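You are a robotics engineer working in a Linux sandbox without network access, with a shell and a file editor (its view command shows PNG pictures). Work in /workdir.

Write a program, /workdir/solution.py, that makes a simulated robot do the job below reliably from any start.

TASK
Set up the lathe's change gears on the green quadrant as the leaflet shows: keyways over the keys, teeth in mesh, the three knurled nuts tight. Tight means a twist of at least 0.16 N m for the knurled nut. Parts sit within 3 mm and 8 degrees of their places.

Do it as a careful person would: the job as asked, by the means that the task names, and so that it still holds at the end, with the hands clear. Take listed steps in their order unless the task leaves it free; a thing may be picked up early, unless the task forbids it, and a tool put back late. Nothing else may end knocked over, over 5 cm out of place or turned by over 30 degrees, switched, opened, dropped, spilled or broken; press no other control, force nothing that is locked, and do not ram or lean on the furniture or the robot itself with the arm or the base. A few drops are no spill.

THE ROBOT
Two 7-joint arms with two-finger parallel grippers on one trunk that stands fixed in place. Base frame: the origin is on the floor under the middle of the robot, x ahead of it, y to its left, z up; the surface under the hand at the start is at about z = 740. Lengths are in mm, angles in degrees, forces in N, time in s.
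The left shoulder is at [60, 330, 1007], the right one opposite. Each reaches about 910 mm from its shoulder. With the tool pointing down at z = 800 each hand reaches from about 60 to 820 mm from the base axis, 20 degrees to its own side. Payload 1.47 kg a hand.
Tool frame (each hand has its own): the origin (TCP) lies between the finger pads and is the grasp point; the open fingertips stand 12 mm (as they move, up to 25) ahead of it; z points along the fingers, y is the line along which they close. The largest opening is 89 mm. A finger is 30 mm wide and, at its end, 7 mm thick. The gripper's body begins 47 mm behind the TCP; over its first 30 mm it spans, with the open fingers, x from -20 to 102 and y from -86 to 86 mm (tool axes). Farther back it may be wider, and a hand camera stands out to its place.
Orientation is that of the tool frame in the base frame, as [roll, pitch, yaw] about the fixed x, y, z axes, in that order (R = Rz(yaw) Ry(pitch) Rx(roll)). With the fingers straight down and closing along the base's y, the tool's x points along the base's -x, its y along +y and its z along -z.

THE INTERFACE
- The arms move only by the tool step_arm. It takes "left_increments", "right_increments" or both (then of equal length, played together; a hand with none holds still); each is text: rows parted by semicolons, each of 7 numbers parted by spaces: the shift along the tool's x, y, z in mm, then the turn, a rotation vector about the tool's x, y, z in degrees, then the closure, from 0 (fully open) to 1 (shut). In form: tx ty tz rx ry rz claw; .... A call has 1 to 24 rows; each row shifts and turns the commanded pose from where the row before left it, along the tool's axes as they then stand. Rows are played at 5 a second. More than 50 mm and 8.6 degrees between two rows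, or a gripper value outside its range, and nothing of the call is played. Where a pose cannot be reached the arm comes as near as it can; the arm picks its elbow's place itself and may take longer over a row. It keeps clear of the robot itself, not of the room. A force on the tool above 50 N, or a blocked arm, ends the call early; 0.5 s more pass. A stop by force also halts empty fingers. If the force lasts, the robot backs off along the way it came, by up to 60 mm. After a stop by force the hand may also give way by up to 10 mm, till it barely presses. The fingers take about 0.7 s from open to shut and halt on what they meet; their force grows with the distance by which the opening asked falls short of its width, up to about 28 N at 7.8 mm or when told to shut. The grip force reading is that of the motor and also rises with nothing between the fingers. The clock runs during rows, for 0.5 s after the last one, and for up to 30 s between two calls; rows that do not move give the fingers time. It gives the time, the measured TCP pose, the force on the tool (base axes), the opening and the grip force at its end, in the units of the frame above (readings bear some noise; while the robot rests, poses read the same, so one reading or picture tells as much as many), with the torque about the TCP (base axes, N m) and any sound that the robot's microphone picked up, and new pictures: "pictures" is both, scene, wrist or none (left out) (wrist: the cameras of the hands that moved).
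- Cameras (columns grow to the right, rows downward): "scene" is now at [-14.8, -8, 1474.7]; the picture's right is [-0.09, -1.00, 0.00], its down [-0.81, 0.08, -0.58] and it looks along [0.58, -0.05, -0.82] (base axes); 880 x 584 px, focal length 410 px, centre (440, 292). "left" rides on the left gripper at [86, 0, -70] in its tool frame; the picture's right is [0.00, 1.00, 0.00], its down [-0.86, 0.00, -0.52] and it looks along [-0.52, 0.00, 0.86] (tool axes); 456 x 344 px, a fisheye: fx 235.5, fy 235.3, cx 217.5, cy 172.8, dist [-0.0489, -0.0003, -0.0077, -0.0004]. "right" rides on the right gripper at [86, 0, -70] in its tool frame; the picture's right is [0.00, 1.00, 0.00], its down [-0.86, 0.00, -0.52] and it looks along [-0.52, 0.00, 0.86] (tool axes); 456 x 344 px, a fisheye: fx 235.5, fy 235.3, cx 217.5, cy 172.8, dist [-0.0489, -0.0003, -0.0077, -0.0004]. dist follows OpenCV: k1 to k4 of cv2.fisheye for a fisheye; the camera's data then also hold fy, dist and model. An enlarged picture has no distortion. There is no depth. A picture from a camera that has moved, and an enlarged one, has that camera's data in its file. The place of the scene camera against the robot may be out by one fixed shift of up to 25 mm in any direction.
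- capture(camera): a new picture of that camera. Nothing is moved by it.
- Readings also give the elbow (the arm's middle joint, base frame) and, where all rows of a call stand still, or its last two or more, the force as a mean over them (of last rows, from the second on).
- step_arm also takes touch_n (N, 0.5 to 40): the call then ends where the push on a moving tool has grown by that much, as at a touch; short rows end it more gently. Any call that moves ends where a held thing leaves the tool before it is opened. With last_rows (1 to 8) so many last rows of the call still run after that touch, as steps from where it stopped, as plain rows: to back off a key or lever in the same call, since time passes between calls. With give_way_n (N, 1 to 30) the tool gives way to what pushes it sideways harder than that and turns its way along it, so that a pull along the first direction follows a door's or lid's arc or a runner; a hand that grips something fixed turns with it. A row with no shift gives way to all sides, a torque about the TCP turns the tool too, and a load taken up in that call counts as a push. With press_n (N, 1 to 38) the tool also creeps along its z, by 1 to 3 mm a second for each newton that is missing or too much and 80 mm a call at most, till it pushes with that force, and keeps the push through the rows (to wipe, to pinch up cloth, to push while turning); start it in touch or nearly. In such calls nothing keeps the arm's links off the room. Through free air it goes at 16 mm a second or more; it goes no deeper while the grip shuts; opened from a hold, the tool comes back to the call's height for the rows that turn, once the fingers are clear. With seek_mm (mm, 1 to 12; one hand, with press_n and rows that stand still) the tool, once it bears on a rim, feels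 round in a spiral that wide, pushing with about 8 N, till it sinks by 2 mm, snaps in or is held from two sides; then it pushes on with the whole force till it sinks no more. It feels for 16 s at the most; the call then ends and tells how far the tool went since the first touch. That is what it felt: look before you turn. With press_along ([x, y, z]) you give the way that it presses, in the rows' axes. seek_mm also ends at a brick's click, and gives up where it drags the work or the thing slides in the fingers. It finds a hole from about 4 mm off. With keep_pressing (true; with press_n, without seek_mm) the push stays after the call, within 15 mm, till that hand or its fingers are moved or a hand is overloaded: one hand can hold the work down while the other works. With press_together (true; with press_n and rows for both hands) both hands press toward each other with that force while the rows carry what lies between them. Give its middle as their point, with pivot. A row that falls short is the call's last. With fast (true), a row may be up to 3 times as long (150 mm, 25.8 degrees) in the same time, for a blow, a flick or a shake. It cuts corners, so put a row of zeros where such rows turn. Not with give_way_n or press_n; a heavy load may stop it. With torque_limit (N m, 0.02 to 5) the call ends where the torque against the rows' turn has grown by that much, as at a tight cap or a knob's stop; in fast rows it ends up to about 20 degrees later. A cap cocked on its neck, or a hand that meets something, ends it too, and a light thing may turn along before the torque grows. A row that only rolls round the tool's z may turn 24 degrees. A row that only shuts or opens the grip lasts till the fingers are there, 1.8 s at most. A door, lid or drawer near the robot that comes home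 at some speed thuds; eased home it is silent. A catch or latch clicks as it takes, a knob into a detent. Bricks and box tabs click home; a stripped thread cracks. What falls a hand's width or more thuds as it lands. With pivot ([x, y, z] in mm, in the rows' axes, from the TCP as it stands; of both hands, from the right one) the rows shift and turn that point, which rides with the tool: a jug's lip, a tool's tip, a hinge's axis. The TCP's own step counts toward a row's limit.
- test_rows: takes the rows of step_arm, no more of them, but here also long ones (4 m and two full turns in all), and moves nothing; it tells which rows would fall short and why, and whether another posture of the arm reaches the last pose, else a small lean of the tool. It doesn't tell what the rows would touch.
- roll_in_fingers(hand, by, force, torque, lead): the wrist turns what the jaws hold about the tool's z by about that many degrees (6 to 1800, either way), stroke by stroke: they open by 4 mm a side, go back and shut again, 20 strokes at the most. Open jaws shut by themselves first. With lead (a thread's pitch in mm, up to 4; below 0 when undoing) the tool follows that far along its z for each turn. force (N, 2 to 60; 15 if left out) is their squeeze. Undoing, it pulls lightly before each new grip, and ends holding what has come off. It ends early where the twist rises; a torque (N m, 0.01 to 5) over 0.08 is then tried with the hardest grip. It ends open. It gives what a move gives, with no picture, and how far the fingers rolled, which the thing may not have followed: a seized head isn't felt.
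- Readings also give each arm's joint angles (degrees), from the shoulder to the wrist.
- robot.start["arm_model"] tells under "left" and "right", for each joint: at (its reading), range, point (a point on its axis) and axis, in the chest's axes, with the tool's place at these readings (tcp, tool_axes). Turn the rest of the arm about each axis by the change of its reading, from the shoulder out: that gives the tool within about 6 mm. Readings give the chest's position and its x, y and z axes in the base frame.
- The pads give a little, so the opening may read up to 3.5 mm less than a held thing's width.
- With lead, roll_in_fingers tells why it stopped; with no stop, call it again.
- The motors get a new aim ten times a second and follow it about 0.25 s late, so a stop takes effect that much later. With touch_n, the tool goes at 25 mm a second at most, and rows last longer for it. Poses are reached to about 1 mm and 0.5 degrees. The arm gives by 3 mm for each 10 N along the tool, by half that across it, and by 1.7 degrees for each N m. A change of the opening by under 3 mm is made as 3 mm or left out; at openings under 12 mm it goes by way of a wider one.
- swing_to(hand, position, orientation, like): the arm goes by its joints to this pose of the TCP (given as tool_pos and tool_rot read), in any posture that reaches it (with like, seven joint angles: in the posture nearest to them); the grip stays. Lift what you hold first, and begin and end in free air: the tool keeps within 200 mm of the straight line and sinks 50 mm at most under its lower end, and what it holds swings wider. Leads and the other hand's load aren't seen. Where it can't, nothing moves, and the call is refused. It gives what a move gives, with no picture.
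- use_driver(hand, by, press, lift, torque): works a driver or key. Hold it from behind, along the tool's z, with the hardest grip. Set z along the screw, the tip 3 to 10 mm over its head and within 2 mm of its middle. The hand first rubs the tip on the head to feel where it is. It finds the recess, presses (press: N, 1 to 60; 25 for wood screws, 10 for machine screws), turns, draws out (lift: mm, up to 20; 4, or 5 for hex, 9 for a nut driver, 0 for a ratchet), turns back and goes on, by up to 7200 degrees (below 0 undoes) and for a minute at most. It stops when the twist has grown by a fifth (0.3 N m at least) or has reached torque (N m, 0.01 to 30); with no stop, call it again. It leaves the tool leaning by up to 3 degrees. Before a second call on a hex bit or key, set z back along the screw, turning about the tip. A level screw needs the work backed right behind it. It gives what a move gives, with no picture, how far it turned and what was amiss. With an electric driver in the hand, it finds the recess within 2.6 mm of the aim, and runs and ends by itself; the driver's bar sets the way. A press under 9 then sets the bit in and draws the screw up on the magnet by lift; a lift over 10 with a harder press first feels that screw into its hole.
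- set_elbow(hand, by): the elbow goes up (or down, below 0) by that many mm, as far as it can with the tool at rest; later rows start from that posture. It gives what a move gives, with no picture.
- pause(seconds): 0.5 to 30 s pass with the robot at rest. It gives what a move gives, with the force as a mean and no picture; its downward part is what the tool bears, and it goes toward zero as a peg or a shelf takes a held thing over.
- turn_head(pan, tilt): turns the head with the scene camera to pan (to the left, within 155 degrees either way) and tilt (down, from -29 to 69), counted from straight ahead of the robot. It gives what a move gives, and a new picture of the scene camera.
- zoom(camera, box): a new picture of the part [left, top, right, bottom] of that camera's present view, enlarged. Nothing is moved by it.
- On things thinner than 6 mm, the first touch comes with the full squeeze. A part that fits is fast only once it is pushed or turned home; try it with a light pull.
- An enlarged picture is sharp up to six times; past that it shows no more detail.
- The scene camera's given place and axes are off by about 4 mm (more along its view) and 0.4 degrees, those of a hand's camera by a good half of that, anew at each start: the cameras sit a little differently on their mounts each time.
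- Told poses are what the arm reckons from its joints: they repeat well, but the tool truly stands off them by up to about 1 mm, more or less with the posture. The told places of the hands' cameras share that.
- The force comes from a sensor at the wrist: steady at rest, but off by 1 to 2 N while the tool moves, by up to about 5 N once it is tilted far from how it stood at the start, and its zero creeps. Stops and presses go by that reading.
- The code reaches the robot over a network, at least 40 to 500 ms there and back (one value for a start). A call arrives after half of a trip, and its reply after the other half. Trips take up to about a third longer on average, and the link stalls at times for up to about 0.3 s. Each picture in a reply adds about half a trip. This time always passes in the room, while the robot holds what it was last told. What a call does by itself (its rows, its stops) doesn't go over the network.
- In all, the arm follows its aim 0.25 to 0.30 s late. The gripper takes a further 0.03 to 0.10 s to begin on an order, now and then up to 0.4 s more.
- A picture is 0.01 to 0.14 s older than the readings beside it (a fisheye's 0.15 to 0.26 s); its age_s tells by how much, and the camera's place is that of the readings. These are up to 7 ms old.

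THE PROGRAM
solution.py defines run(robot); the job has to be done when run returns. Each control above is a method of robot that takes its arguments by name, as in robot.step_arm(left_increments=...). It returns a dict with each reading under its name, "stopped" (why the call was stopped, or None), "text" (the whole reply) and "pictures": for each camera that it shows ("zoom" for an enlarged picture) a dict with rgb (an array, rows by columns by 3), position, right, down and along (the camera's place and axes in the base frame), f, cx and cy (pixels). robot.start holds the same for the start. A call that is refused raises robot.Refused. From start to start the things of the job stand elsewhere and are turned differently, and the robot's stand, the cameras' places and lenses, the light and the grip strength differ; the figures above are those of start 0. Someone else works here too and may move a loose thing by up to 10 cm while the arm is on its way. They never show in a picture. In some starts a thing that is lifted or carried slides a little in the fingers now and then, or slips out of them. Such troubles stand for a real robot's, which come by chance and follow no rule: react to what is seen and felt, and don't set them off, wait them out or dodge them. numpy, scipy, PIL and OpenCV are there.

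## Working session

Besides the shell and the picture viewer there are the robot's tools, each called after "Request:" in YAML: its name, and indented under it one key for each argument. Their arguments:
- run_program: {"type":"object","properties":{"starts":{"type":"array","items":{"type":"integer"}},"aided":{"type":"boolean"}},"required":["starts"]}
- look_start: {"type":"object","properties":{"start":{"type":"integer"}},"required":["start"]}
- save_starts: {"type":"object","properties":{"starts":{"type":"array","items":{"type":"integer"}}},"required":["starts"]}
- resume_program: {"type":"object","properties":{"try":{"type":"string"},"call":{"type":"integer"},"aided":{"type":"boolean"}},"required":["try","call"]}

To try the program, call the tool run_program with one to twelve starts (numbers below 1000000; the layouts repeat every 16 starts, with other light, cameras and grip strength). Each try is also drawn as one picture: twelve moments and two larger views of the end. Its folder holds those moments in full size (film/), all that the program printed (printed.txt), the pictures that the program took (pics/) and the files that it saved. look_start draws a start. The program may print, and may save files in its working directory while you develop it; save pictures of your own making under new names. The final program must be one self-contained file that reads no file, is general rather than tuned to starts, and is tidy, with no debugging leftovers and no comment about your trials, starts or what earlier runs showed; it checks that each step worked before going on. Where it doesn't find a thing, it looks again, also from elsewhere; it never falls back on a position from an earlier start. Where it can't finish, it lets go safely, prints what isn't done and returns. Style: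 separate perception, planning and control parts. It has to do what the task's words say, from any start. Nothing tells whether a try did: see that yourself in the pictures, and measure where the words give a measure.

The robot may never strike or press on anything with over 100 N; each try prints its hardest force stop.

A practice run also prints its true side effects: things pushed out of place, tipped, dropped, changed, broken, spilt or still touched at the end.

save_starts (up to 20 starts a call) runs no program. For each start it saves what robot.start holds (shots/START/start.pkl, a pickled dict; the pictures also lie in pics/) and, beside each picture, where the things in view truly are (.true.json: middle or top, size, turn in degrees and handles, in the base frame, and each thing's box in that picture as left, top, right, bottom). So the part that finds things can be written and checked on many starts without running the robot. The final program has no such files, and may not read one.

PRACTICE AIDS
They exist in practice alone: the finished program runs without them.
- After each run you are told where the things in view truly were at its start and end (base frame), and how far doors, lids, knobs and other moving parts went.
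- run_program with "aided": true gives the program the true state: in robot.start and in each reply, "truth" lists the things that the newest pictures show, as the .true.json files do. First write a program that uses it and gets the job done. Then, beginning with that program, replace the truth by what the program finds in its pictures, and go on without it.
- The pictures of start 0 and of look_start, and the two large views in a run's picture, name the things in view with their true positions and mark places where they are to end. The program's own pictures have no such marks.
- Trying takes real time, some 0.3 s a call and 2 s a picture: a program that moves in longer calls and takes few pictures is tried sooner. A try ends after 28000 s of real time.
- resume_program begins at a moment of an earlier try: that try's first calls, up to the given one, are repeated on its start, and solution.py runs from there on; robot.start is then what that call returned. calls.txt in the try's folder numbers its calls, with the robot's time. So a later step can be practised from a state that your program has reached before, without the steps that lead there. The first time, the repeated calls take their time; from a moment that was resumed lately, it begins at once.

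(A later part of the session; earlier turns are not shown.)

```bash
cd /workdir && cat src/l_job.py
```

```text
# ======================================================================================================
# Control: the job
# ======================================================================================================

HEAD_POSES = ((-3, 52), (25, 50), (-30, 50), (0, 36))
STEREO = ((30, -60, 80), (30, 60, 80))  # where a thing lies in the tool's frame for two close views of it
LOOK_HEADINGS = (180, 100)              # of the camera, for a first and for a second pair of views
OVERVIEW = ((20, 0, 150),)
ATTEMPTS = 12


def persist(name, first, again=None):
    """Does something, and does it again after each setback; a computation that fails is one, too."""
    for attempt in range(ATTEMPTS):
        try:
            return (again if attempt and again else first)()
        except Exception as setback:
            print(f"{name}: {setback}")
    raise Setback(f"{name}, which failed {ATTEMPTS} times")


class Job:
    def __init__(self, robot):
        self.robot = robot
        self.arms = {side: Arm(robot, side) for side in ("left", "right")}
        self.bench = self.board_as_seen = None
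        self.ruled_out = []  # sightings that a close look didn't bear out
        self.balked = []     # poses of the tool at which a grasp has failed

    def work(self):
        for arm in self.arms.values():
            persist(f"{arm.side} arm", arm.unfold)
        persist("board", self.find_bench)
        persist("cameras", self.calibrate)
        for step in STEPS:
            persist(step, partial(self.do, step), partial(self.do_again, step))
        persist("last check", self.check_train)

    def do(self, step):
        if step.kind is not BUSH:
            self.true_up_keys()
        self.finish(self.bring(step), step)

    def do_again(self, step):
        """Looks at everything anew, and goes on from wherever the step's part now is."""
        stud = self.bench.studs[step.stud].p
        self.survey()
        if self.find_on_stud(self.take_arm(stud, stud), step):
            self.finish(self.take_arm(stud, stud), step)
        else:
            self.do(step)

    # ---- the arms

    def room(self, without=None):
        return Room(self.bench.heights(without), self.balked)

    def other(self, arm):
        return next(other for other in self.arms.values() if other is not arm)

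    def take_arm(self, place, stud):
        """The arm for work between these two places; the other goes out of its way."""
        arm = self.arms[choose_side({side: arm.chain for side, arm in self.arms.items()}, place, stud)]
        self.park(self.other(arm))
        return arm

    def park(self, *arms):
        for arm in arms:
            if arm.grasp:
                self.set_aside(arm)
            if np.linalg.norm(arm.pose.p - arm.home.p) > 5:
                arm.come_over(self.room(), arm.home)
                arm.grip(FULL_OPENING)

    def tour(self, arm, point, spots=STEREO, heading=180.0, margin=12):
        """Brings the arm's camera to one pose after another from which it sees the point, one for each spot."""
        room = self.room()
        poses = plan_looks(arm.chain, room, arm.outline, point, spots, heading, margin)
        if poses is None:
            raise Setback("no place was found to look from")
        for pose in sorted(poses, key=lambda pose: np.linalg.norm(pose.p - arm.pose.p)):
            arm.travel(room, pose)
            yield pose

    def look_at(self, arm, point, span, *where, **how):
        return [arm.look(point, span) for _ in self.tour(arm, point, *where, **how)]

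    # ---- finding things

    def find_bench(self):
        for pan, tilt in HEAD_POSES:
            self.board_as_seen = find_board(View.of(self.robot.turn_head(pan=pan, tilt=tilt)["pictures"]["scene"]))
            if self.board_as_seen:
                self.bench = Bench(Pose(np.r_[self.board_as_seen.p[:2], BOARD_TOP], turn(Z, self.board_as_seen.heading)))
                return
        raise Setback("the board with the quadrant isn't in sight")

    def photograph(self, wide=False):
        """A sharp view of the bench from the head, with the arms out of the way."""
        self.park(*self.arms.values())
        whole, tiles = View.of(self.robot.capture(camera="scene")["pictures"]["scene"]), []
        for spot in itertools.product((-100, 120, 340)[:3 if wide else 2], (0, -240, 240, -480, 480)[:5 if wide else 3]):
            corners = whole.project(self.board_as_seen.apply(rectangle((130, 140), 0, spot)))
            corners = np.clip([corners.min(0), corners.max(0)], 0, whole.rgb.shape[1::-1])
            if np.all(corners[1] - corners[0] > 30):
                tiles.append(View.of(enlarge(self.robot, "scene", corners)))
        view = stitch(whole, tiles)
        self.board_as_seen = fit_board(view, self.board_as_seen).pose
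        return view

    def study(self, view):
        """Notes the table and the loose parts; the board's known place takes out the head camera's error."""
        view = view.moved(self.bench.board @ self.board_as_seen.inverse())
        self.bench.map_table(view)
        self.bench.loose = []
        self.note(view)

    def note(self, view):
        """Adds the parts in the view, of each kind as many as are still missing."""
        missing = [step.kind for step in STEPS if step not in self.bench.done]
        for part in self.bench.loose:
            missing.remove(part.kind)
        for part in find_parts(view, self.bench, list(dict.fromkeys(missing))):
            known = [other for other in self.ruled_out if other.kind is part.kind] + self.bench.loose
            if part.kind in missing and all(np.linalg.norm(part.middle - other.middle) > 10 for other in known):
                missing.remove(part.kind)
                self.bench.loose.append(part)

    def survey(self, wide=False):
        self.study(self.photograph(wide))

    def sweep(self, kind):
        """Looks over the bench with the hands' cameras, which see behind what hides a part from the head."""
        for y, x in itertools.product((-300, -150, 0, 150, 300), (-100, 30, 160)):
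            place = self.bench.board.apply((x, y, 0))
            if not self.bench.parts(kind):
                with suppress(Setback):
                    self.note(*self.look_at(self.take_arm(place, place), place, 100, OVERVIEW))

    def calibrate(self):
        """Finds how each hand's camera sits, and where the board truly is, by the outer gears on their pegs."""
        bench, view, spots, places = self.bench, self.photograph(), [], []
        for arm in self.arms.values():
            self.park(self.other(arm))
            self.study(view)
            gears = [part for part in bench.loose if part.kind.teeth and bench.peg_under(part.middle) is not None]
            for part in sorted(gears, key=lambda part: np.linalg.norm(part.middle - arm.home.p)):
                spot, place = bench.peg_under(part.middle), self.calibrate_on(arm, part)
                if place is not None:
                    spots, places = spots + [spot], places + [place]
                    bench.place_board(board_through(spots, places, bench.board.heading))
                    break
            else:
                raise Setback(f"no gear could be made out with the {arm.side} camera")
        self.study(view)

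    def calibrate_on(self, arm, part):
        """Sets the camera's error from views all round a gear; gives the gear's place, or None if they disagree."""
        sightings, reach = [], 36
        for heading, spots in ((180, OVERVIEW), (180, STEREO), (90, [(10, 0, 75)]), (270, [(10, 0, 75)])):
            for view in self.look_at(arm, part.middle, part.kind.shape.radius + reach, spots, heading, 36):
                fit = fit_landmark(part, view, reach)
                if fit.quality < LEAST_QUALITY:
                    return None
                sightings.append((view, fit.pose))
            part, reach = Part(part.kind, Pose(np.r_[fit.pose.p[:2], PEG_SEAT], turn(Z, fit.pose.heading))), 12
        error, landmark, miss = fit_camera(part.kind, sightings)
        if miss > 1.0:
            return None
        arm.camera_error = error
        return landmark.p

    def choose_part(self, step):
        for look in (lambda: None, self.survey, lambda: self.survey(wide=True), lambda: self.sweep(step.kind)):
            look()
            stud = self.bench.studs[step.stud].p
            if self.bench.parts(step.kind):
                return min(self.bench.parts(step.kind), key=lambda part: np.linalg.norm(part.middle - stud))
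        self.ruled_out.clear()
        raise Setback("no such part is in sight")

    def examine(self, arm, sighting):
        """The loose part as two close views show it."""
        bench, kind = self.bench, sighting.kind
        for heading in LOOK_HEADINGS:
            views = self.look_at(arm, sighting.middle, kind.shape.radius + 26, heading=heading)
            part = inspect(kind, views, sighting.middle, bench.floors(sighting.middle, 22), bench.stacks())
            if part and not bench.is_fixture(part):
                bench.loose.remove(min(bench.parts(kind), key=lambda other: np.linalg.norm(other.middle - part.middle)))
                bench.loose.append(part)
                return part
        self.ruled_out.append(sighting)
        raise Setback("the part isn't where it was seen")

    def find_on_stud(self, arm, step):
        """The step's part, if two close views show it on its stud."""
        bench, stud = self.bench, self.bench.studs[step.stud]
        for heading in LOOK_HEADINGS:
            views = self.look_at(arm, stud.p + 22 * Z, max(step.kind.shape.radius + 6, 24), heading=heading)
            part = fit_on_stud(step, stud, views, bench.stacks())
            if part:
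                break
        bench.mounted = part
        return part

    def measure_studs(self, indices):
        """Notes where those studs stand and how their keys are turned."""
        bench, middle = self.bench, self.bench.studs[1].p
        arm, points = self.take_arm(middle, middle), [bench.studs[index].p + 18 * Z for index in indices]
        views = [[arm.look(point, 30) for point in points] for _ in self.tour(arm, middle + 18 * Z)]
        for index, pair in zip(indices, zip(*views)):
            self.note_stud(index, pair, bench.stacks(but=index))

    def note_stud(self, index, views, others):
        fit = fit_stack(self.bench.stack(index), self.bench.studs[index], views, others)
        if fit.quality < 0.25:
            raise Setback(f"stud {index + 1} can't be made out")
        self.bench.place_stud(index, Pose(fit.pose.p, turn(Z, fit.pose.heading)))

    # ---- fetching a part

    def bring(self, step):
        """Fetches a part, sets it upright if need be, and puts it on its stud; gives the arm that did it."""
        bench, part, staged = self.bench, self.choose_part(step), False
        seat = entry_seat(bench, step, bench.drawn_heading(step.stud))
        arm = self.take_arm(part.middle, seat.p)
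        for _ in range(6):
            part = self.examine(arm, part)
            room = self.room(part)
            mount = part.upright and plan_mount(arm.chain, room, part, seat)
            if mount:
                self.pick_up(arm, part, mount[0])
                self.put_on(arm, step, mount[1])
                return arm
            shift = plan_shift(arm.chain, room, part, free_spots(bench, room, part.middle), staged)
            if shift:
                self.pick_up(arm, part, shift[0])
                part, staged = self.put_down(arm, shift[1]), True
                arm = self.take_arm(part.middle, seat.p)
            else:
                self.park(arm)
                arm = self.other(arm)
        self.balked.clear()
        raise Setback("no way was found to take the part upright")

    def take(self, arm, room, grasp):
        """Closes the fingers on a part."""
        arm.grip(grasp.opening)
        arm.come_over(room, grasp.pose)
        if arm.feel_down(grasp.pose):
            arm.grip(0)
            if -3.7 < arm.opening - grasp.width < 2.5:
                return
        self.balked.append(grasp.pose)
        arm.withdraw(max(grasp.opening, arm.opening + 4 * (arm.closure == 1)), room)
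        raise Setback("the fingers didn't get hold of the part")

    def pick_up(self, arm, part, grasp):
        self.take(arm, self.room(), grasp)
        arm.grasp = grasp
        self.bench.loose.remove(part)
        arm.go(arm.pose.shifted(15 * Z), step=6)

    def put_down(self, arm, pose):
        """Sets the held part down with the tool at that pose; gives the part as it is let go."""
        room = self.room()
        arm.come_over(room, pose)
        arm.move(pose, step=4, touch_n=3)
        part = arm.held
        self.bench.loose.append(Part(part.kind, part.pose, doubt=SURVEY_DOUBT))
        arm.withdraw(arm.grasp.width + 20, self.room())
        return self.bench.loose[-1]

    def set_aside(self, arm):
        """Sets down on the table whatever the fingers still hold."""
        room, lean = self.room(), math.degrees(math.asin(arm.pose.R[2, 0]))
        spots = free_spots(self.bench, room, arm.pose.p)
        pose = plan_put_down(arm.chain, arm.joints, room, arm.grasp, spots, lean, arm.pose)
        if pose is None:
            raise Setback("no free place was found for the part")
        self.put_down(arm, pose)

    # ---- work at a stud

    def sight(self, arm, step, seat):
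        """Measures, from beside the stud, how the part sits in the fingers and where the stud is."""
        bench, held = self.bench, arm.grasp.held
        arm.travel(self.room(), sight_pose(seat @ held.pose.inverse(), held))
        fit = fit_held(held, arm.look(arm.held.middle, held.kind.shape.radius + 9, in_tool=True))
        if fit.quality < 0.25 or fit.pose.tilt < 165:
            raise Setback("the part has shifted in the fingers")
        arm.grasp.held = straightened(Part(held.kind, fit.pose), within=2)
        others = bench.stacks(but=step.stud) + [(held.kind.shape, arm.held.pose)]
        self.note_stud(step.stud, [arm.look(bench.studs[step.stud].p + 22 * Z, 24)], others)
        if step.kind.is_ring and abs(bench.key_error(step.stud)) > KEY_TOLERANCE:
            raise Setback("the key has turned away")

    def put_on(self, arm, step, seat):
        """Lowers the held part onto its stud and lets it go there."""
        for _ in range(3):
            self.sight(arm, step, seat)
            seat = entry_seat(self.bench, step, self.bench.studs[step.stud].heading if step.kind.is_ring else seat.heading)
            tool = seat @ arm.grasp.held.pose.inverse()
            over = tool.shifted((STUD_TOP + 4 - seat.p[2]) * Z)
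            arm.go(over.shifted(10 * Z), over, step=15)
            arm.move(tool.shifted(-Z), step=3, touch_n=3)
            if arm.held.pose.p[2] > seat.p[2] + 0.7:
                arm.press(7)
            if arm.held.pose.p[2] < RELEASE_FOOT.get(step.kind, RING_RELEASE_FOOT):
                if step.kind is NUT:
                    self.start_thread(arm)
                self.bench.mounted = arm.held
                return arm.withdraw(arm.grasp.opening, self.room())
            arm.ease_off()
            arm.go(arm.pose.shifted(15 * Z), step=5)
        raise Setback("the part won't go onto the stud")

    @staticmethod
    def start_thread(arm):
        count = math.ceil(FIRST_TURN / 8)
        arm.press(4, [(0, 0, 0, 0, 0, FIRST_TURN / count)] * count, pivot=arm.grasp.held.middle.tolist())

    def finish(self, arm, step):
        """Looks at the part on its stud and works on it, till it sits as the leaflet shows."""
        bench, kind, tight = self.bench, step.kind, False
        heading = bench.drawn_heading(step.stud)
        for _ in range(7):
            part = self.find_on_stud(arm, step)
            if part is None:
                raise Setback("the part isn't on its stud")
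            down, error = part.upright and part.pose.p[2] < step.foot + 1.2, abs(wrap(part.pose.heading - heading))
            if down and (tight if kind is NUT else error < KEY_PLAY):
                return bench.complete(step)
            if kind is NUT:
                tight = self.tighten(arm, part)
            elif kind.is_ring and not down and (error < 2 * KEY_PLAY or not part.upright):
                self.press_home(arm, part, step)
            else:
                self.turn_key(arm, part, heading)
        raise Setback("the part won't come to sit right")

    def true_up_keys(self):
        """Turns the keys back to where the leaflet has them: a push on one stud can spin the parts on another."""
        bench = self.bench
        indices = [index for index in range(3) if bench.steps_on(index)[-1].kind is not NUT]
        for turns_left in reversed(range(6)):
            self.measure_studs(indices)
            planned = plan_key_turn(bench)
            if planned and turns_left:
                step, lift = planned
                part = Part(step.kind, bench.seat(step))
                self.turn_key(self.take_arm(part.middle, part.middle), part, bench.drawn_heading(step.stud), lift)
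            elif all(abs(bench.key_error(index)) < KEY_TOLERANCE - 2 for index in indices):
                return
        raise Setback("the keys won't stay as the leaflet shows")

    def turn_key(self, arm, part, heading, lift=0.0):
        """Takes the part on its stud again and turns it to that heading."""
        room = self.room()
        mount = plan_mount(arm.chain, self.room(part), part, Pose(part.pose.p, turn(Z, heading)), across=(0,))
        if mount is None:
            self.balked.clear()
            raise Setback("the fingers have no room to turn the part")
        grasp, seat = mount
        self.take(arm, room, grasp)
        goal = seat @ grasp.held.pose.inverse()
        try:
            if lift:
                arm.go(arm.pose.shifted(lift * Z), goal.shifted(lift * Z), step=4)
                arm.move(goal, step=3, touch_n=3)
            else:
                arm.move(goal, torque_limit=0.3)
            arm.press(6)
        finally:
            arm.withdraw(grasp.opening, room)

    def come_astride(self, arm, part, height, opening):
        """Lowers the fingertips to that height on either side of the part's stud, with the key between them."""
        pose = plan_astride(arm.chain, part.pose.p, self.bench.board.heading, height, opening)
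        if pose is None:
            raise Setback("the hand doesn't reach the stud")
        arm.grip(opening)
        arm.come_over(self.room(), pose)
        return pose

    def press_home(self, arm, part, step):
        """Pushes a gear or collar down its bush with the fingertips."""
        opening, thickness = 22 if part.kind.teeth else 20, part.kind.shape.height
        pose = self.come_astride(arm, part, part.pose.p[2] + thickness - 3, opening)
        arm.move(pose, step=3, touch_n=3)
        for force in (20, 28, 33, 38, 38, 38):
            arm.press(force)
            if arm.pose.p[2] - fingertip(opening) - thickness < step.foot + 0.7:
                break
        arm.withdraw(opening + 8, self.room())

    def tighten(self, arm, part):
        """Screws the nut down; tells whether the twist rose to the tightening torque."""
        opening, stopped = NUT.width + 9, None
        pose = self.come_astride(arm, part, NUT_GRIP_HEIGHT, opening)
        for _ in range(12):
            if not arm.feel_down(Pose(pose.p, pointing_down(arm.pose.heading))):
                break
            stopped = arm.call("roll_in_fingers", hand=arm.side, by=360, torque=TIGHTENING_TORQUE, lead=THREAD_PITCH)
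            arm.closure = 1 - arm.opening / FULL_OPENING
            if stopped:
                break
        arm.withdraw(max(opening, arm.opening), self.room())
        return "torque" in (stopped or "")

    def check_train(self):
        """Looks at the finished studs once more."""
        self.measure_studs(range(3))
        for index in range(3):
            if abs(self.bench.key_error(index)) > KEY_TOLERANCE:
                print(f"Not done: the parts on stud {index + 1} have turned away from where the leaflet has them.")


def run(robot):
    job = Job(robot)
    try:
        job.work()
    except Setback as setback:
        left = [str(step) for step in STEPS if not job.bench or step not in job.bench.done]
        print(f"Stopped at {setback}. Not done: {', '.join(left) or 'the last check'}.")
    for arm in job.arms.values() if job.bench else ():
        with suppress(Setback):
            persist(f"parking the {arm.side} arm", partial(job.park, arm))
```

```bash
cd /workdir && cat src/f_bench.py src/g_close.py
```

```text
# ======================================================================================================
# Perception: the bench
# ======================================================================================================

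MAP_CORNER, MAP_SIZE = np.array([120, -680]), (900, 1280)  # maps have a cell a millimetre, rows along x
MAP_CELLS = np.stack(np.indices(MAP_SIZE, np.float32), -1) + MAP_CORNER.astype(np.float32)
LEAST_SCORE, SURVEY_DOUBT = 0.2, 3.0
CLUTTER_HEIGHT = 200.0  # taken for whatever else lies on the table


def cell(points):
    index = np.rint(np.asarray(points)[..., :2] - MAP_CORNER).astype(int)
    return np.clip(index[..., 0], 0, MAP_SIZE[0] - 1), np.clip(index[..., 1], 0, MAP_SIZE[1] - 1)


def raise_to(heights, points):
    """Raises the map under these points' hull to the highest of them."""
    outline = np.c_[cell(points)[::-1]].astype(np.int32)
    left, top, width, height = cv2.boundingRect(outline)
    patch = cv2.fillConvexPoly(np.zeros((height, width), np.float32), cv2.convexHull(outline - np.int32([left, top])),
                               float(points[:, 2].max()))
    window = heights[top:top + height, left:left + width]
    np.maximum(window, patch, out=window)


def orthophoto(view, z):
    """The picture laid onto the map at height z, and which cells it shows."""
    pixels = view.project(np.dstack([MAP_CELLS, np.full(MAP_SIZE, z)]))
    return view.sample(pixels).astype(np.float32), view.inside(pixels)


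def greenish(rgb):
    return (rgb[..., 1] > 1.06 * rgb[..., 0]) & (rgb[..., 1] > 0.97 * rgb[..., 2]) & (rgb[..., 1] > 30)


def opened(mask, size):
    return cv2.morphologyEx(mask.astype(np.uint8), cv2.MORPH_OPEN, np.ones((size, size), np.uint8))


def closed(mask, size):
    return cv2.morphologyEx(mask.astype(np.uint8), cv2.MORPH_CLOSE, np.ones((size, size), np.uint8))


def patches(mask, least, most=math.inf):
    """The mask's connected patches with an area in that range, largest first."""
    count, labels, stats, _ = cv2.connectedComponentsWithStats(mask.astype(np.uint8))
    areas = stats[:, cv2.CC_STAT_AREA]
    return [labels == k for k in sorted(range(1, count), key=lambda k: -areas[k]) if least < areas[k] < most]


def fit_board(view, guess):
    """The board's pose as that camera has it; its height shows the camera's error."""
    for start in (7, 3, 1):
        fit = refine(BOARD_SHAPE, guess, [view], (30, 30, 30, 0.2, 0.2, 5), start=start)
        guess = fit.pose
    return fit


def find_board(view):
    """Finds the board by the green quadrant on it; None if the picture doesn't show it."""
    rgb, shown = orthophoto(view, QUADRANT_TOP - 5)
    fits = []
    for patch in patches(opened(closed(greenish(rgb) & shown, 3), 7), 4000, 16000):
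        middle, sides, angle = cv2.minAreaRect(np.argwhere(patch).astype(np.float32))
        if 140 < max(sides) < 200:
            across = angle + (90 if sides[0] > sides[1] else 0)
            for heading in (across, across + 180):
                origin = np.r_[middle + MAP_CORNER, BOARD_TOP] - QUADRANT_MIDDLE[0] * level(heading)
                fits.append(fit_board(view, Pose(origin, turn(Z, heading))))
    best = max(fits, key=lambda fit: fit.quality, default=None)
    return best.pose if best and best.quality > 0.3 else None


class Bench:
    """What stands where on the table."""

    def __init__(self, board):
        self.place_board(board)
        self.done = []       # the steps whose parts sit right on their studs
        self.mounted = None  # the part that is on its stud, but not yet found to sit right
        self.loose = []      # the other parts
        self.table = np.ones(MAP_SIZE, bool)
        self.leaflet = self.clutter = np.zeros(MAP_SIZE, np.float32)

    def place_board(self, board):
        """A stud's pose is at its foot, and turns with the key of its bush."""
        self.board = board
        self.studs = [board @ Pose(np.r_[spot, QUADRANT_TOP - BOARD_TOP]) for spot in STUD_SPOTS]

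    def place_stud(self, index, pose):
        """Notes where a stud was seen; the quadrant has play in its frame, and the others move with it."""
        self.studs = [stud.shifted(pose.p - self.studs[index].p) for stud in self.studs]
        self.studs[index] = pose

    def complete(self, step):
        """Notes that the mounted part sits as that step wants it."""
        pose, self.mounted = self.mounted.pose, None
        heading = self.studs[step.stud].heading if step.kind is NUT else pose.heading
        self.place_stud(step.stud, Pose(np.r_[pose.p[:2], QUADRANT_TOP], turn(Z, heading)))
        self.done.append(step)

    def seat(self, step):
        return self.studs[step.stud].shifted((step.foot - QUADRANT_TOP) * Z)

    def steps_on(self, index):
        return tuple(step for step in self.done if step.stud == index)

    def stack(self, index):
        return stack_shape(self.steps_on(index))

    def drawn_heading(self, index):
        return self.board.heading + DRAWN_KEYS[index]

    def key_error(self, index):
        return wrap(self.studs[index].heading - self.drawn_heading(index))

    def stacks(self, but=None):
        return [(self.stack(k), stud) for k, stud in enumerate(self.studs) if k != but]

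    def parts(self, kind):
        return [part for part in self.loose if part.kind is kind]

    def is_fixture(self, part):
        """Whether what was taken for a loose part is a stud with its parts, or the quadrant's own washer."""
        places = [stud.p for stud in self.studs] + [self.board.apply(np.r_[WASHER_SPOT, 0])]
        return any(np.linalg.norm((part.middle - place)[:2]) < 13 for place in places)

    def peg_under(self, point, within=8):
        """The board's spot of the gear peg at this place, or None."""
        spot = self.board.local(point)[:2]
        return next((np.r_[peg, 0] for peg in GEAR_PEGS if np.linalg.norm(spot - peg) < within), None)

    def floor(self, point):
        """The height of the surface that a part at this place stands on."""
        spot = self.board.local(point)[:2]
        if self.peg_under(point) is not None:
            return PEG_SEAT
        if np.all(abs(spot - QUADRANT_MIDDLE) < QUADRANT_HALF):
            return QUADRANT_TOP
        return BOARD_TOP if np.all(abs(spot) < BOARD_HALF) else TABLE

    def floors(self, point, within):
        return sorted({self.floor(p) for p in [point, *rim(within / 2, 0, point), *rim(within, 0, point)]})

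    def heights(self, without=None):
        """A map of the top of everything but one part."""
        heights = TABLE + np.maximum(self.leaflet, self.clutter)
        fixed = [rectangle(BOARD_HALF), rectangle(FRAME_HALF, 8, QUADRANT_MIDDLE),
                 rectangle(QUADRANT_HALF, QUADRANT_TOP - BOARD_TOP, QUADRANT_MIDDLE), rim(10, 19, WASHER_SPOT)]
        fixed += [rim(r, z, peg) for peg in GEAR_PEGS for r, z in ((10, PEG_SEAT - BOARD_TOP), (7, 11))]
        outlines = [self.board.apply(points) for points in fixed + [rim(4.5, 8, peg) for peg in SMALL_PEGS]]
        outlines += [stud.apply(rim(5, STUD_SHAPE.height)) for stud in self.studs]
        for part in self.loose + [self.mounted] + [Part(step.kind, self.seat(step)) for step in self.done]:
            if part and not (without and np.allclose(part.middle, without.middle)):
                outlines += part.outline()
        for points in outlines:
            raise_to(heights, points)
        return heights

    def balanced(self, view, z):
        """The orthophoto, with the light's colour taken out, and the cells that it shows."""
        rgb, shown = orthophoto(view, z)
        on_board = np.all(abs(self.board.local(np.dstack([MAP_CELLS, np.zeros(MAP_SIZE)]))[..., :2]) < BOARD_HALF, -1)
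        wood = on_board & shown
        known, colour = (wood, WOOD_COLOUR) if wood.sum() > 15000 else (shown & greenish(rgb), TABLE_COLOUR)
        return rgb * (colour / np.median(rgb[known], 0) if known.any() else 1), shown

    def map_table(self, view):
        """Notes the table's outline, the leaflet and whatever else stands about."""
        rgb, shown = self.balanced(view, TABLE)
        green = opened(greenish(rgb) & shown, 9)
        known = np.r_[np.argwhere(patches(green, 0)[0]), np.c_[cell(self.board.apply(rectangle(BOARD_HALF)))]]
        outline = cv2.convexHull(known[:, ::-1].astype(np.int32))
        self.table = cv2.fillConvexPoly(np.zeros(MAP_SIZE, np.uint8), outline, 1) > 0
        spots = self.board.local(np.dstack([MAP_CELLS, np.zeros(MAP_SIZE)]))
        self.leaflet = leaflet_heights(WHITE_GEAR.coloured(rgb) & (spots[..., 0] < -BOARD_HALF[0]), spots)
        other = self.table & (green == 0) & np.any(abs(spots[..., :2]) > np.add(BOARD_HALF, 22), -1)
        other &= ndimage.maximum_filter(self.leaflet, 15) == 0
        self.clutter = np.zeros(MAP_SIZE, np.float32)
        for patch in patches(opened(other, 41), 3000):
            patch = ndimage.binary_dilation(patch, iterations=20, mask=other)
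            inward = cv2.distanceTransform(patch.astype(np.uint8), cv2.DIST_L2, 3)
            self.clutter = np.maximum(self.clutter, patch * np.minimum(50 + 3 * inward, CLUTTER_HEIGHT))


def leaflet_heights(white, spots):
    """The leaflet as a ramp that rises from the near edge of the white patch behind the board."""
    for patch in patches(opened(closed(white, 5), 5), 8000)[:1]:
        back, side = -spots[patch][:, 0], np.rint(spots[patch][:, 1] / 5) * 5
        columns = np.unique(side)
        edge = np.array([back[side == column].min() for column in columns])
        near = edge < np.median(edge) + 30
        line = optimize.least_squares(lambda c: c[0] + c[1] * columns[near] - edge[near], [np.median(edge), 0],
                                      loss="cauchy").x
        behind = -spots[..., 0] - line[0] - line[1] * spots[..., 1]
        within = (spots[..., 1] > columns[near].min() - 15) & (spots[..., 1] < columns[near].max() + 15)
        return (within * np.clip(LEAFLET_SLOPE * (behind + 2), 0, LEAFLET_HEIGHT)).astype(np.float32)
    return np.zeros(MAP_SIZE, np.float32)


def part_turns(kind, tilts, step):
    """The ways that a part can be turned at those tilts; a gear's teeth count, a key or keyway doesn't."""
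    phases = np.arange(3) * 120 / kind.teeth if kind.teeth else [0]
    counts = [max(1, round(360 * math.sin(math.radians(tilt)) / step)) for tilt in tilts]
    return [turn(Z, 360 * k / n) @ turn(Y, tilt) @ turn(Z, phase)
            for tilt, n in zip(tilts, counts) for k in range(n) for phase in phases]


def edges_of(kind):
    """Which edges tell where a part is before the place of its key is known."""
    return "all" if kind.teeth else "round"


def resting_poses(kind, view, pixel, floors, turns):
    shape = kind.shape
    return [shape.centred(view.on_plane(pixel, z + shape.depth(rot)), rot) for z in floors for rot in turns]


def sight_part(kind, view, pixel, bench):
    """The best fit of a resting part near that pixel of a distant picture."""
    shape, turns, fits = kind.shape, part_turns(kind, kind.rests, 24), []
    near = view.around(view.on_plane(pixel, BOARD_TOP), shape.radius + 30)
    for z in (PEG_SEAT, QUADRANT_TOP, BOARD_TOP, TABLE)[not kind.is_ring:]:
        if z in bench.floors(view.on_plane(pixel, z + shape.height / 2), 10):
            poses = resting_poses(kind, view, pixel, [z], turns)
            for pose in search(shape, poses, near, 8 + 0.3 * shape.radius, edges_of(kind), 3):
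                fit = refine(shape, pose, [near], (4, 4, 0.1, 4, 4, 6), edges_of(kind))
                likely = 0.5 if bench.floor(fit.pose.apply(shape.middle)) != z else 1.3 if z == PEG_SEAT else 1.0
                fits.append((likely * fit.evidence, fit))
    return max(fits, key=lambda f: f[0], default=(0, None))[1]


def colour_share(kind, rgb, pose, view):
    """How much of the part's place in the balanced orthophoto has the part's colour."""
    middle = view.on_plane(view.project(pose.apply(kind.shape.middle)), BOARD_TOP)
    inner = 11 if kind.teeth else 3
    points = np.concatenate([rim(r, 0, middle) for r in np.linspace(inner, kind.width / 2 - 2, 4)])
    return kind.coloured(rgb[cell(points)]).mean()


def find_parts(view, bench, kinds):
    """The loose parts of those kinds that a picture of the bench shows, the surest first."""
    rgb, shown = bench.balanced(view, BOARD_TOP)
    behind = cell(view.on_plane(view.project(np.dstack([MAP_CELLS, np.full(MAP_SIZE, BOARD_TOP)])), TABLE))
    free = bench.table & (ndimage.maximum_filter(bench.leaflet + bench.clutter, 9) == 0)
    free &= ndimage.maximum_filter(bench.leaflet, 161) < 220
    searched = (shown & free[behind]).astype(np.float32)
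    taken = [bench.board.apply(np.r_[WASHER_SPOT, 16])] + [stud.p + 26 * Z for stud in bench.studs]
    taken += [bench.seat(step).apply(step.kind.shape.middle) for step in bench.done]
    for point in taken:
        cv2.circle(searched, [int(v) for v in cell(view.on_plane(view.project(point), BOARD_TOP))[::-1]], 13, 0, -1)
    found = []
    for kind in kinds:
        share = cv2.GaussianBlur(kind.coloured(rgb) * searched, (0, 0), 0.55 * kind.shape.radius)
        peaks = np.argwhere((share == ndimage.maximum_filter(share, 21)) & (share > 0.12))
        for peak in sorted(peaks, key=lambda p: -share[tuple(p)])[:20]:
            fit = sight_part(kind, view, view.project(np.r_[peak + MAP_CORNER, BOARD_TOP]), bench)
            if fit and (bench.leaflet + bench.clutter)[cell(fit.pose.p)] < 15:
                score = fit.quality * min(1.0, 0.3 + 1.4 * colour_share(kind, rgb, fit.pose, view))
                found.append(Part(kind, fit.pose, score, SURVEY_DOUBT))
    parts = []
    for part in sorted(found, key=lambda p: -p.score):
        apart = [np.linalg.norm((part.middle - p.middle)[:2]) > 0.7 * (part.kind.shape.radius + p.kind.shape.radius)
                 for p in parts]
        if all(apart) and part.score > LEAST_SCORE and not bench.is_fixture(part):
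            parts.append(part)
    return parts


# ======================================================================================================
# Perception: close views with a hand's camera
# ======================================================================================================

LEAST_QUALITY = 0.33


def fit_in_stereo(kind, views, poses, reach, others=(), keep=3):
    """Seeks the poses in each view, slides them along its ray to match the others, and gives the best fit."""
    shape, which, fits = kind.shape, edges_of(kind), []
    for view in views:
        for pose in search(shape, poses(view), view, reach, which, keep):
            pose = refine(shape, pose, [view], (4, 4, 4, 10, 10, 6), which, others).pose
            ray = pose.apply(shape.middle) - view.camera.p
            rest = [other for other in views if other is not view]
            pose = max((pose.shifted(ray * rise / ray[2]) for rise in np.arange(-14, 26.1, 1.0)),
                       key=lambda p: assess(shape, p, rest, which, others, 0.45).evidence)
            fits.append(refine(shape, pose, views, which=which, others=others))
    return max(fits, key=lambda fit: fit.evidence, default=None)


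def key_turns(shape, pose, views, others, step=3.0):
    """The pose, turned about its axis in steps; first those at which the views show the key or keyway best."""
    poses = [Pose(pose.p, pose.R @ turn(Z, angle)) for angle in np.arange(0, 360, step)]
    return sorted(poses, key=lambda p: -assess(shape, p, views, "key", others, 0.3).evidence)


def with_key(kind, pose, views, others=()):
    """The pose, turned about its axis to where the key or keyway is."""
    if kind is NUT:
        return pose
    pose = key_turns(kind.shape, pose, views, others, 360 / (kind.teeth or 120))[0]
    return refine(kind.shape, pose, views, (1, 1, 1, 2, 2, 4), others=others, start=0.4).pose


def shows_colour(kind, pose, views):
    """Tells the red collar from the steel nut, which is as wide, in any light."""
    shape = kind.shape
    points = pose.apply(np.concatenate([rim(kind.width / 2 - 1.5, z) for z in (shape.height / 2, shape.height)]))
    red, green, _ = np.median(np.concatenate([v.sample(v.project(points)[None])[0] for v in views]), 0) + 1.0
    return kind not in (NUT, COLLAR) or (red > 1.6 * green) == (kind is COLLAR)


def inspect(kind, views, place, floors, others=(), reaches=(9, 26)):
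    """The part of that kind which two close views show near the place, or None."""
    best = None
    for reach, tilts in itertools.product(reaches, ((0,), sorted({*kind.rests, 18, 36}))):
        turns = part_turns(kind, tilts, 15)
        fit = fit_in_stereo(kind, views, lambda v: resting_poses(kind, v, v.project(place), floors, turns), reach,
                            others, 2 + len(tilts))
        best = fit if fit and (not best or fit.evidence > best.evidence) else best
        if best and best.quality > 0.45 and (best.pose.tilt < 6 or len(tilts) > 1):
            break
    if not best or best.quality < LEAST_QUALITY or not shows_colour(kind, best.pose, views):
        return None
    pose = best.pose
    if kind.is_ring and pose.tilt > 90:
        pose = pose.turned(turn(pose.R[:, 0], 180), pose.apply(kind.shape.middle))
    return Part(kind, with_key(kind, pose, views, others), best.quality)


def fit_held(held, view):
    """Where the part sits in the fingers now; part and view are in the tool's frame."""
    shape, middle, fits = held.kind.shape, held.middle, []
    starts = [held.pose.turned(turn(Y, angle), middle).shifted(slid * Z) for angle in (0, -7, 7) for slid in (0, 2.5, 5)]
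    for rank, pose in enumerate(starts + search(shape, starts[::3], view, 9, keep=2)):
        fit = refine(shape, pose, [view], (0.7, 0.4, 1.2, 0.4, 3, 3))
        fits.append((fit.evidence * (0.93 if rank else 1.0), fit))
    return max(fits, key=lambda f: f[0])[1]


def fit_stack(shape, pose, views, others):
    """Where a stud with what is on it stands, and how its key is turned."""
    def settled(start, which):
        return refine(shape, start, views, (3, 3, 0.02, 0.02, 0.02, 3), which, others, start=0.6)

    starts = [pose] + search(shape, [pose], views[0], 5, grain=0.35)
    placed = Pose(max((settled(p, "round") for p in starts), key=lambda fit: fit.evidence).pose.p, pose.R)
    under_nut = shape.height > STUD_SHAPE.height
    fits = [settled(p, "all") for p in [placed] + ([] if under_nut else key_turns(shape, placed, views, others)[:5])]
    return max(fits, key=lambda fit: fit.evidence + 2 * assess(shape, fit.pose, views, "key", others).evidence)


def fit_on_stud(step, stud, views, others):
    """The step's part as it sits on the stud, at whatever height and tilt; None if it isn't there."""
    kind, which = step.kind, edges_of(step.kind)
    poses = [Pose(np.r_[stud.p[:2], foot], stud.R @ rot)
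             for foot in np.arange(step.foot, STUD_TOP + 1, 1.0) for rot in part_turns(kind, (0,), 15)]
    poses.sort(key=lambda pose: -assess(kind.shape, pose, views, which, others, 0.6).evidence)
    best = max((refine(kind.shape, pose, views, (2, 2, 2, 3, 3, 5), which, others) for pose in poses[:5]),
               key=lambda fit: fit.evidence)
    if best.quality > LEAST_QUALITY and shows_colour(kind, best.pose, views):
        return Part(kind, with_key(kind, best.pose, views, others), best.quality)
    perch = max(step.foot, STUD_TOP - 16)
    part = inspect(kind, views, np.r_[stud.p[:2], perch + 8], [perch], others, reaches=(6,))
    return part if part and part.pose.tilt < 45 and np.linalg.norm((part.middle - stud.p)[:2]) < 7 else None


def fit_landmark(gear_part, view, reach):
    """A gear on its peg, as one view of a camera with unknown errors has it."""
    kind, pose = gear_part.kind, gear_part.pose
    poses = [Pose(pose.p + rise * Z, pose.R @ rot) for rot in part_turns(kind, (0,), 15) for rise in (-4, 0, 4)]
    fits = [refine(kind.shape, p, [view], (6, 6, 6, 1, 1, 4)) for p in search(kind.shape, poses, view, reach, "all", 3)]
    return max(fits, key=lambda fit: fit.evidence, default=Fit(pose, 0.0, 0.0))


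def fit_camera(kind, sightings):
    """How a hand's camera sits off its told place, where the gear is, and by how much the sightings disagree."""
    first, marks = sightings[0][1], rim(kind.teeth, kind.shape.height)
    pitch = 360 / kind.teeth
    seen = [view.project((pose @ Pose(np.zeros(3), turn(Z, pitch * round((first.heading - pose.heading) / pitch))))
                         .apply(marks)) for view, pose in sightings]

    def unpack(x):
        return Pose(x[:3], turn_by(x[3:6])), Pose(np.r_[first.p[:2] + x[6:8], PEG_SEAT], turn(Z, first.heading + x[8]))

    def misses(x):
        error, landmark = unpack(x)
        views = [View(v.rgb, v.camera @ error, v.f, v.centre) for v, _ in sightings]
        off = [(v.project(landmark.apply(marks)) - pixels) / v.scale(landmark.p) for v, pixels in zip(views, seen)]
        return np.r_[np.ravel(off) / 0.5, x[:3] / 3, x[3:6] / 0.25]

    found = optimize.least_squares(misses, np.zeros(9), loss="soft_l1")
    return *unpack(found.x), 0.5 * abs(found.fun[:-6]).max()


def board_through(spots, places, heading):
    """The board's pose that puts these spots of it at those places; one place leaves the heading as it is."""
    spots, places = np.array(spots), np.array(places)
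    if np.linalg.norm(spots[-1] - spots[0]) > 150:
        heading = bearing(places[-1] - places[0]) - bearing(spots[-1] - spots[0])
    rot = turn(Z, heading)
    return Pose(np.r_[(places.mean(0) - rot @ spots.mean(0))[:2], BOARD_TOP], rot)
```

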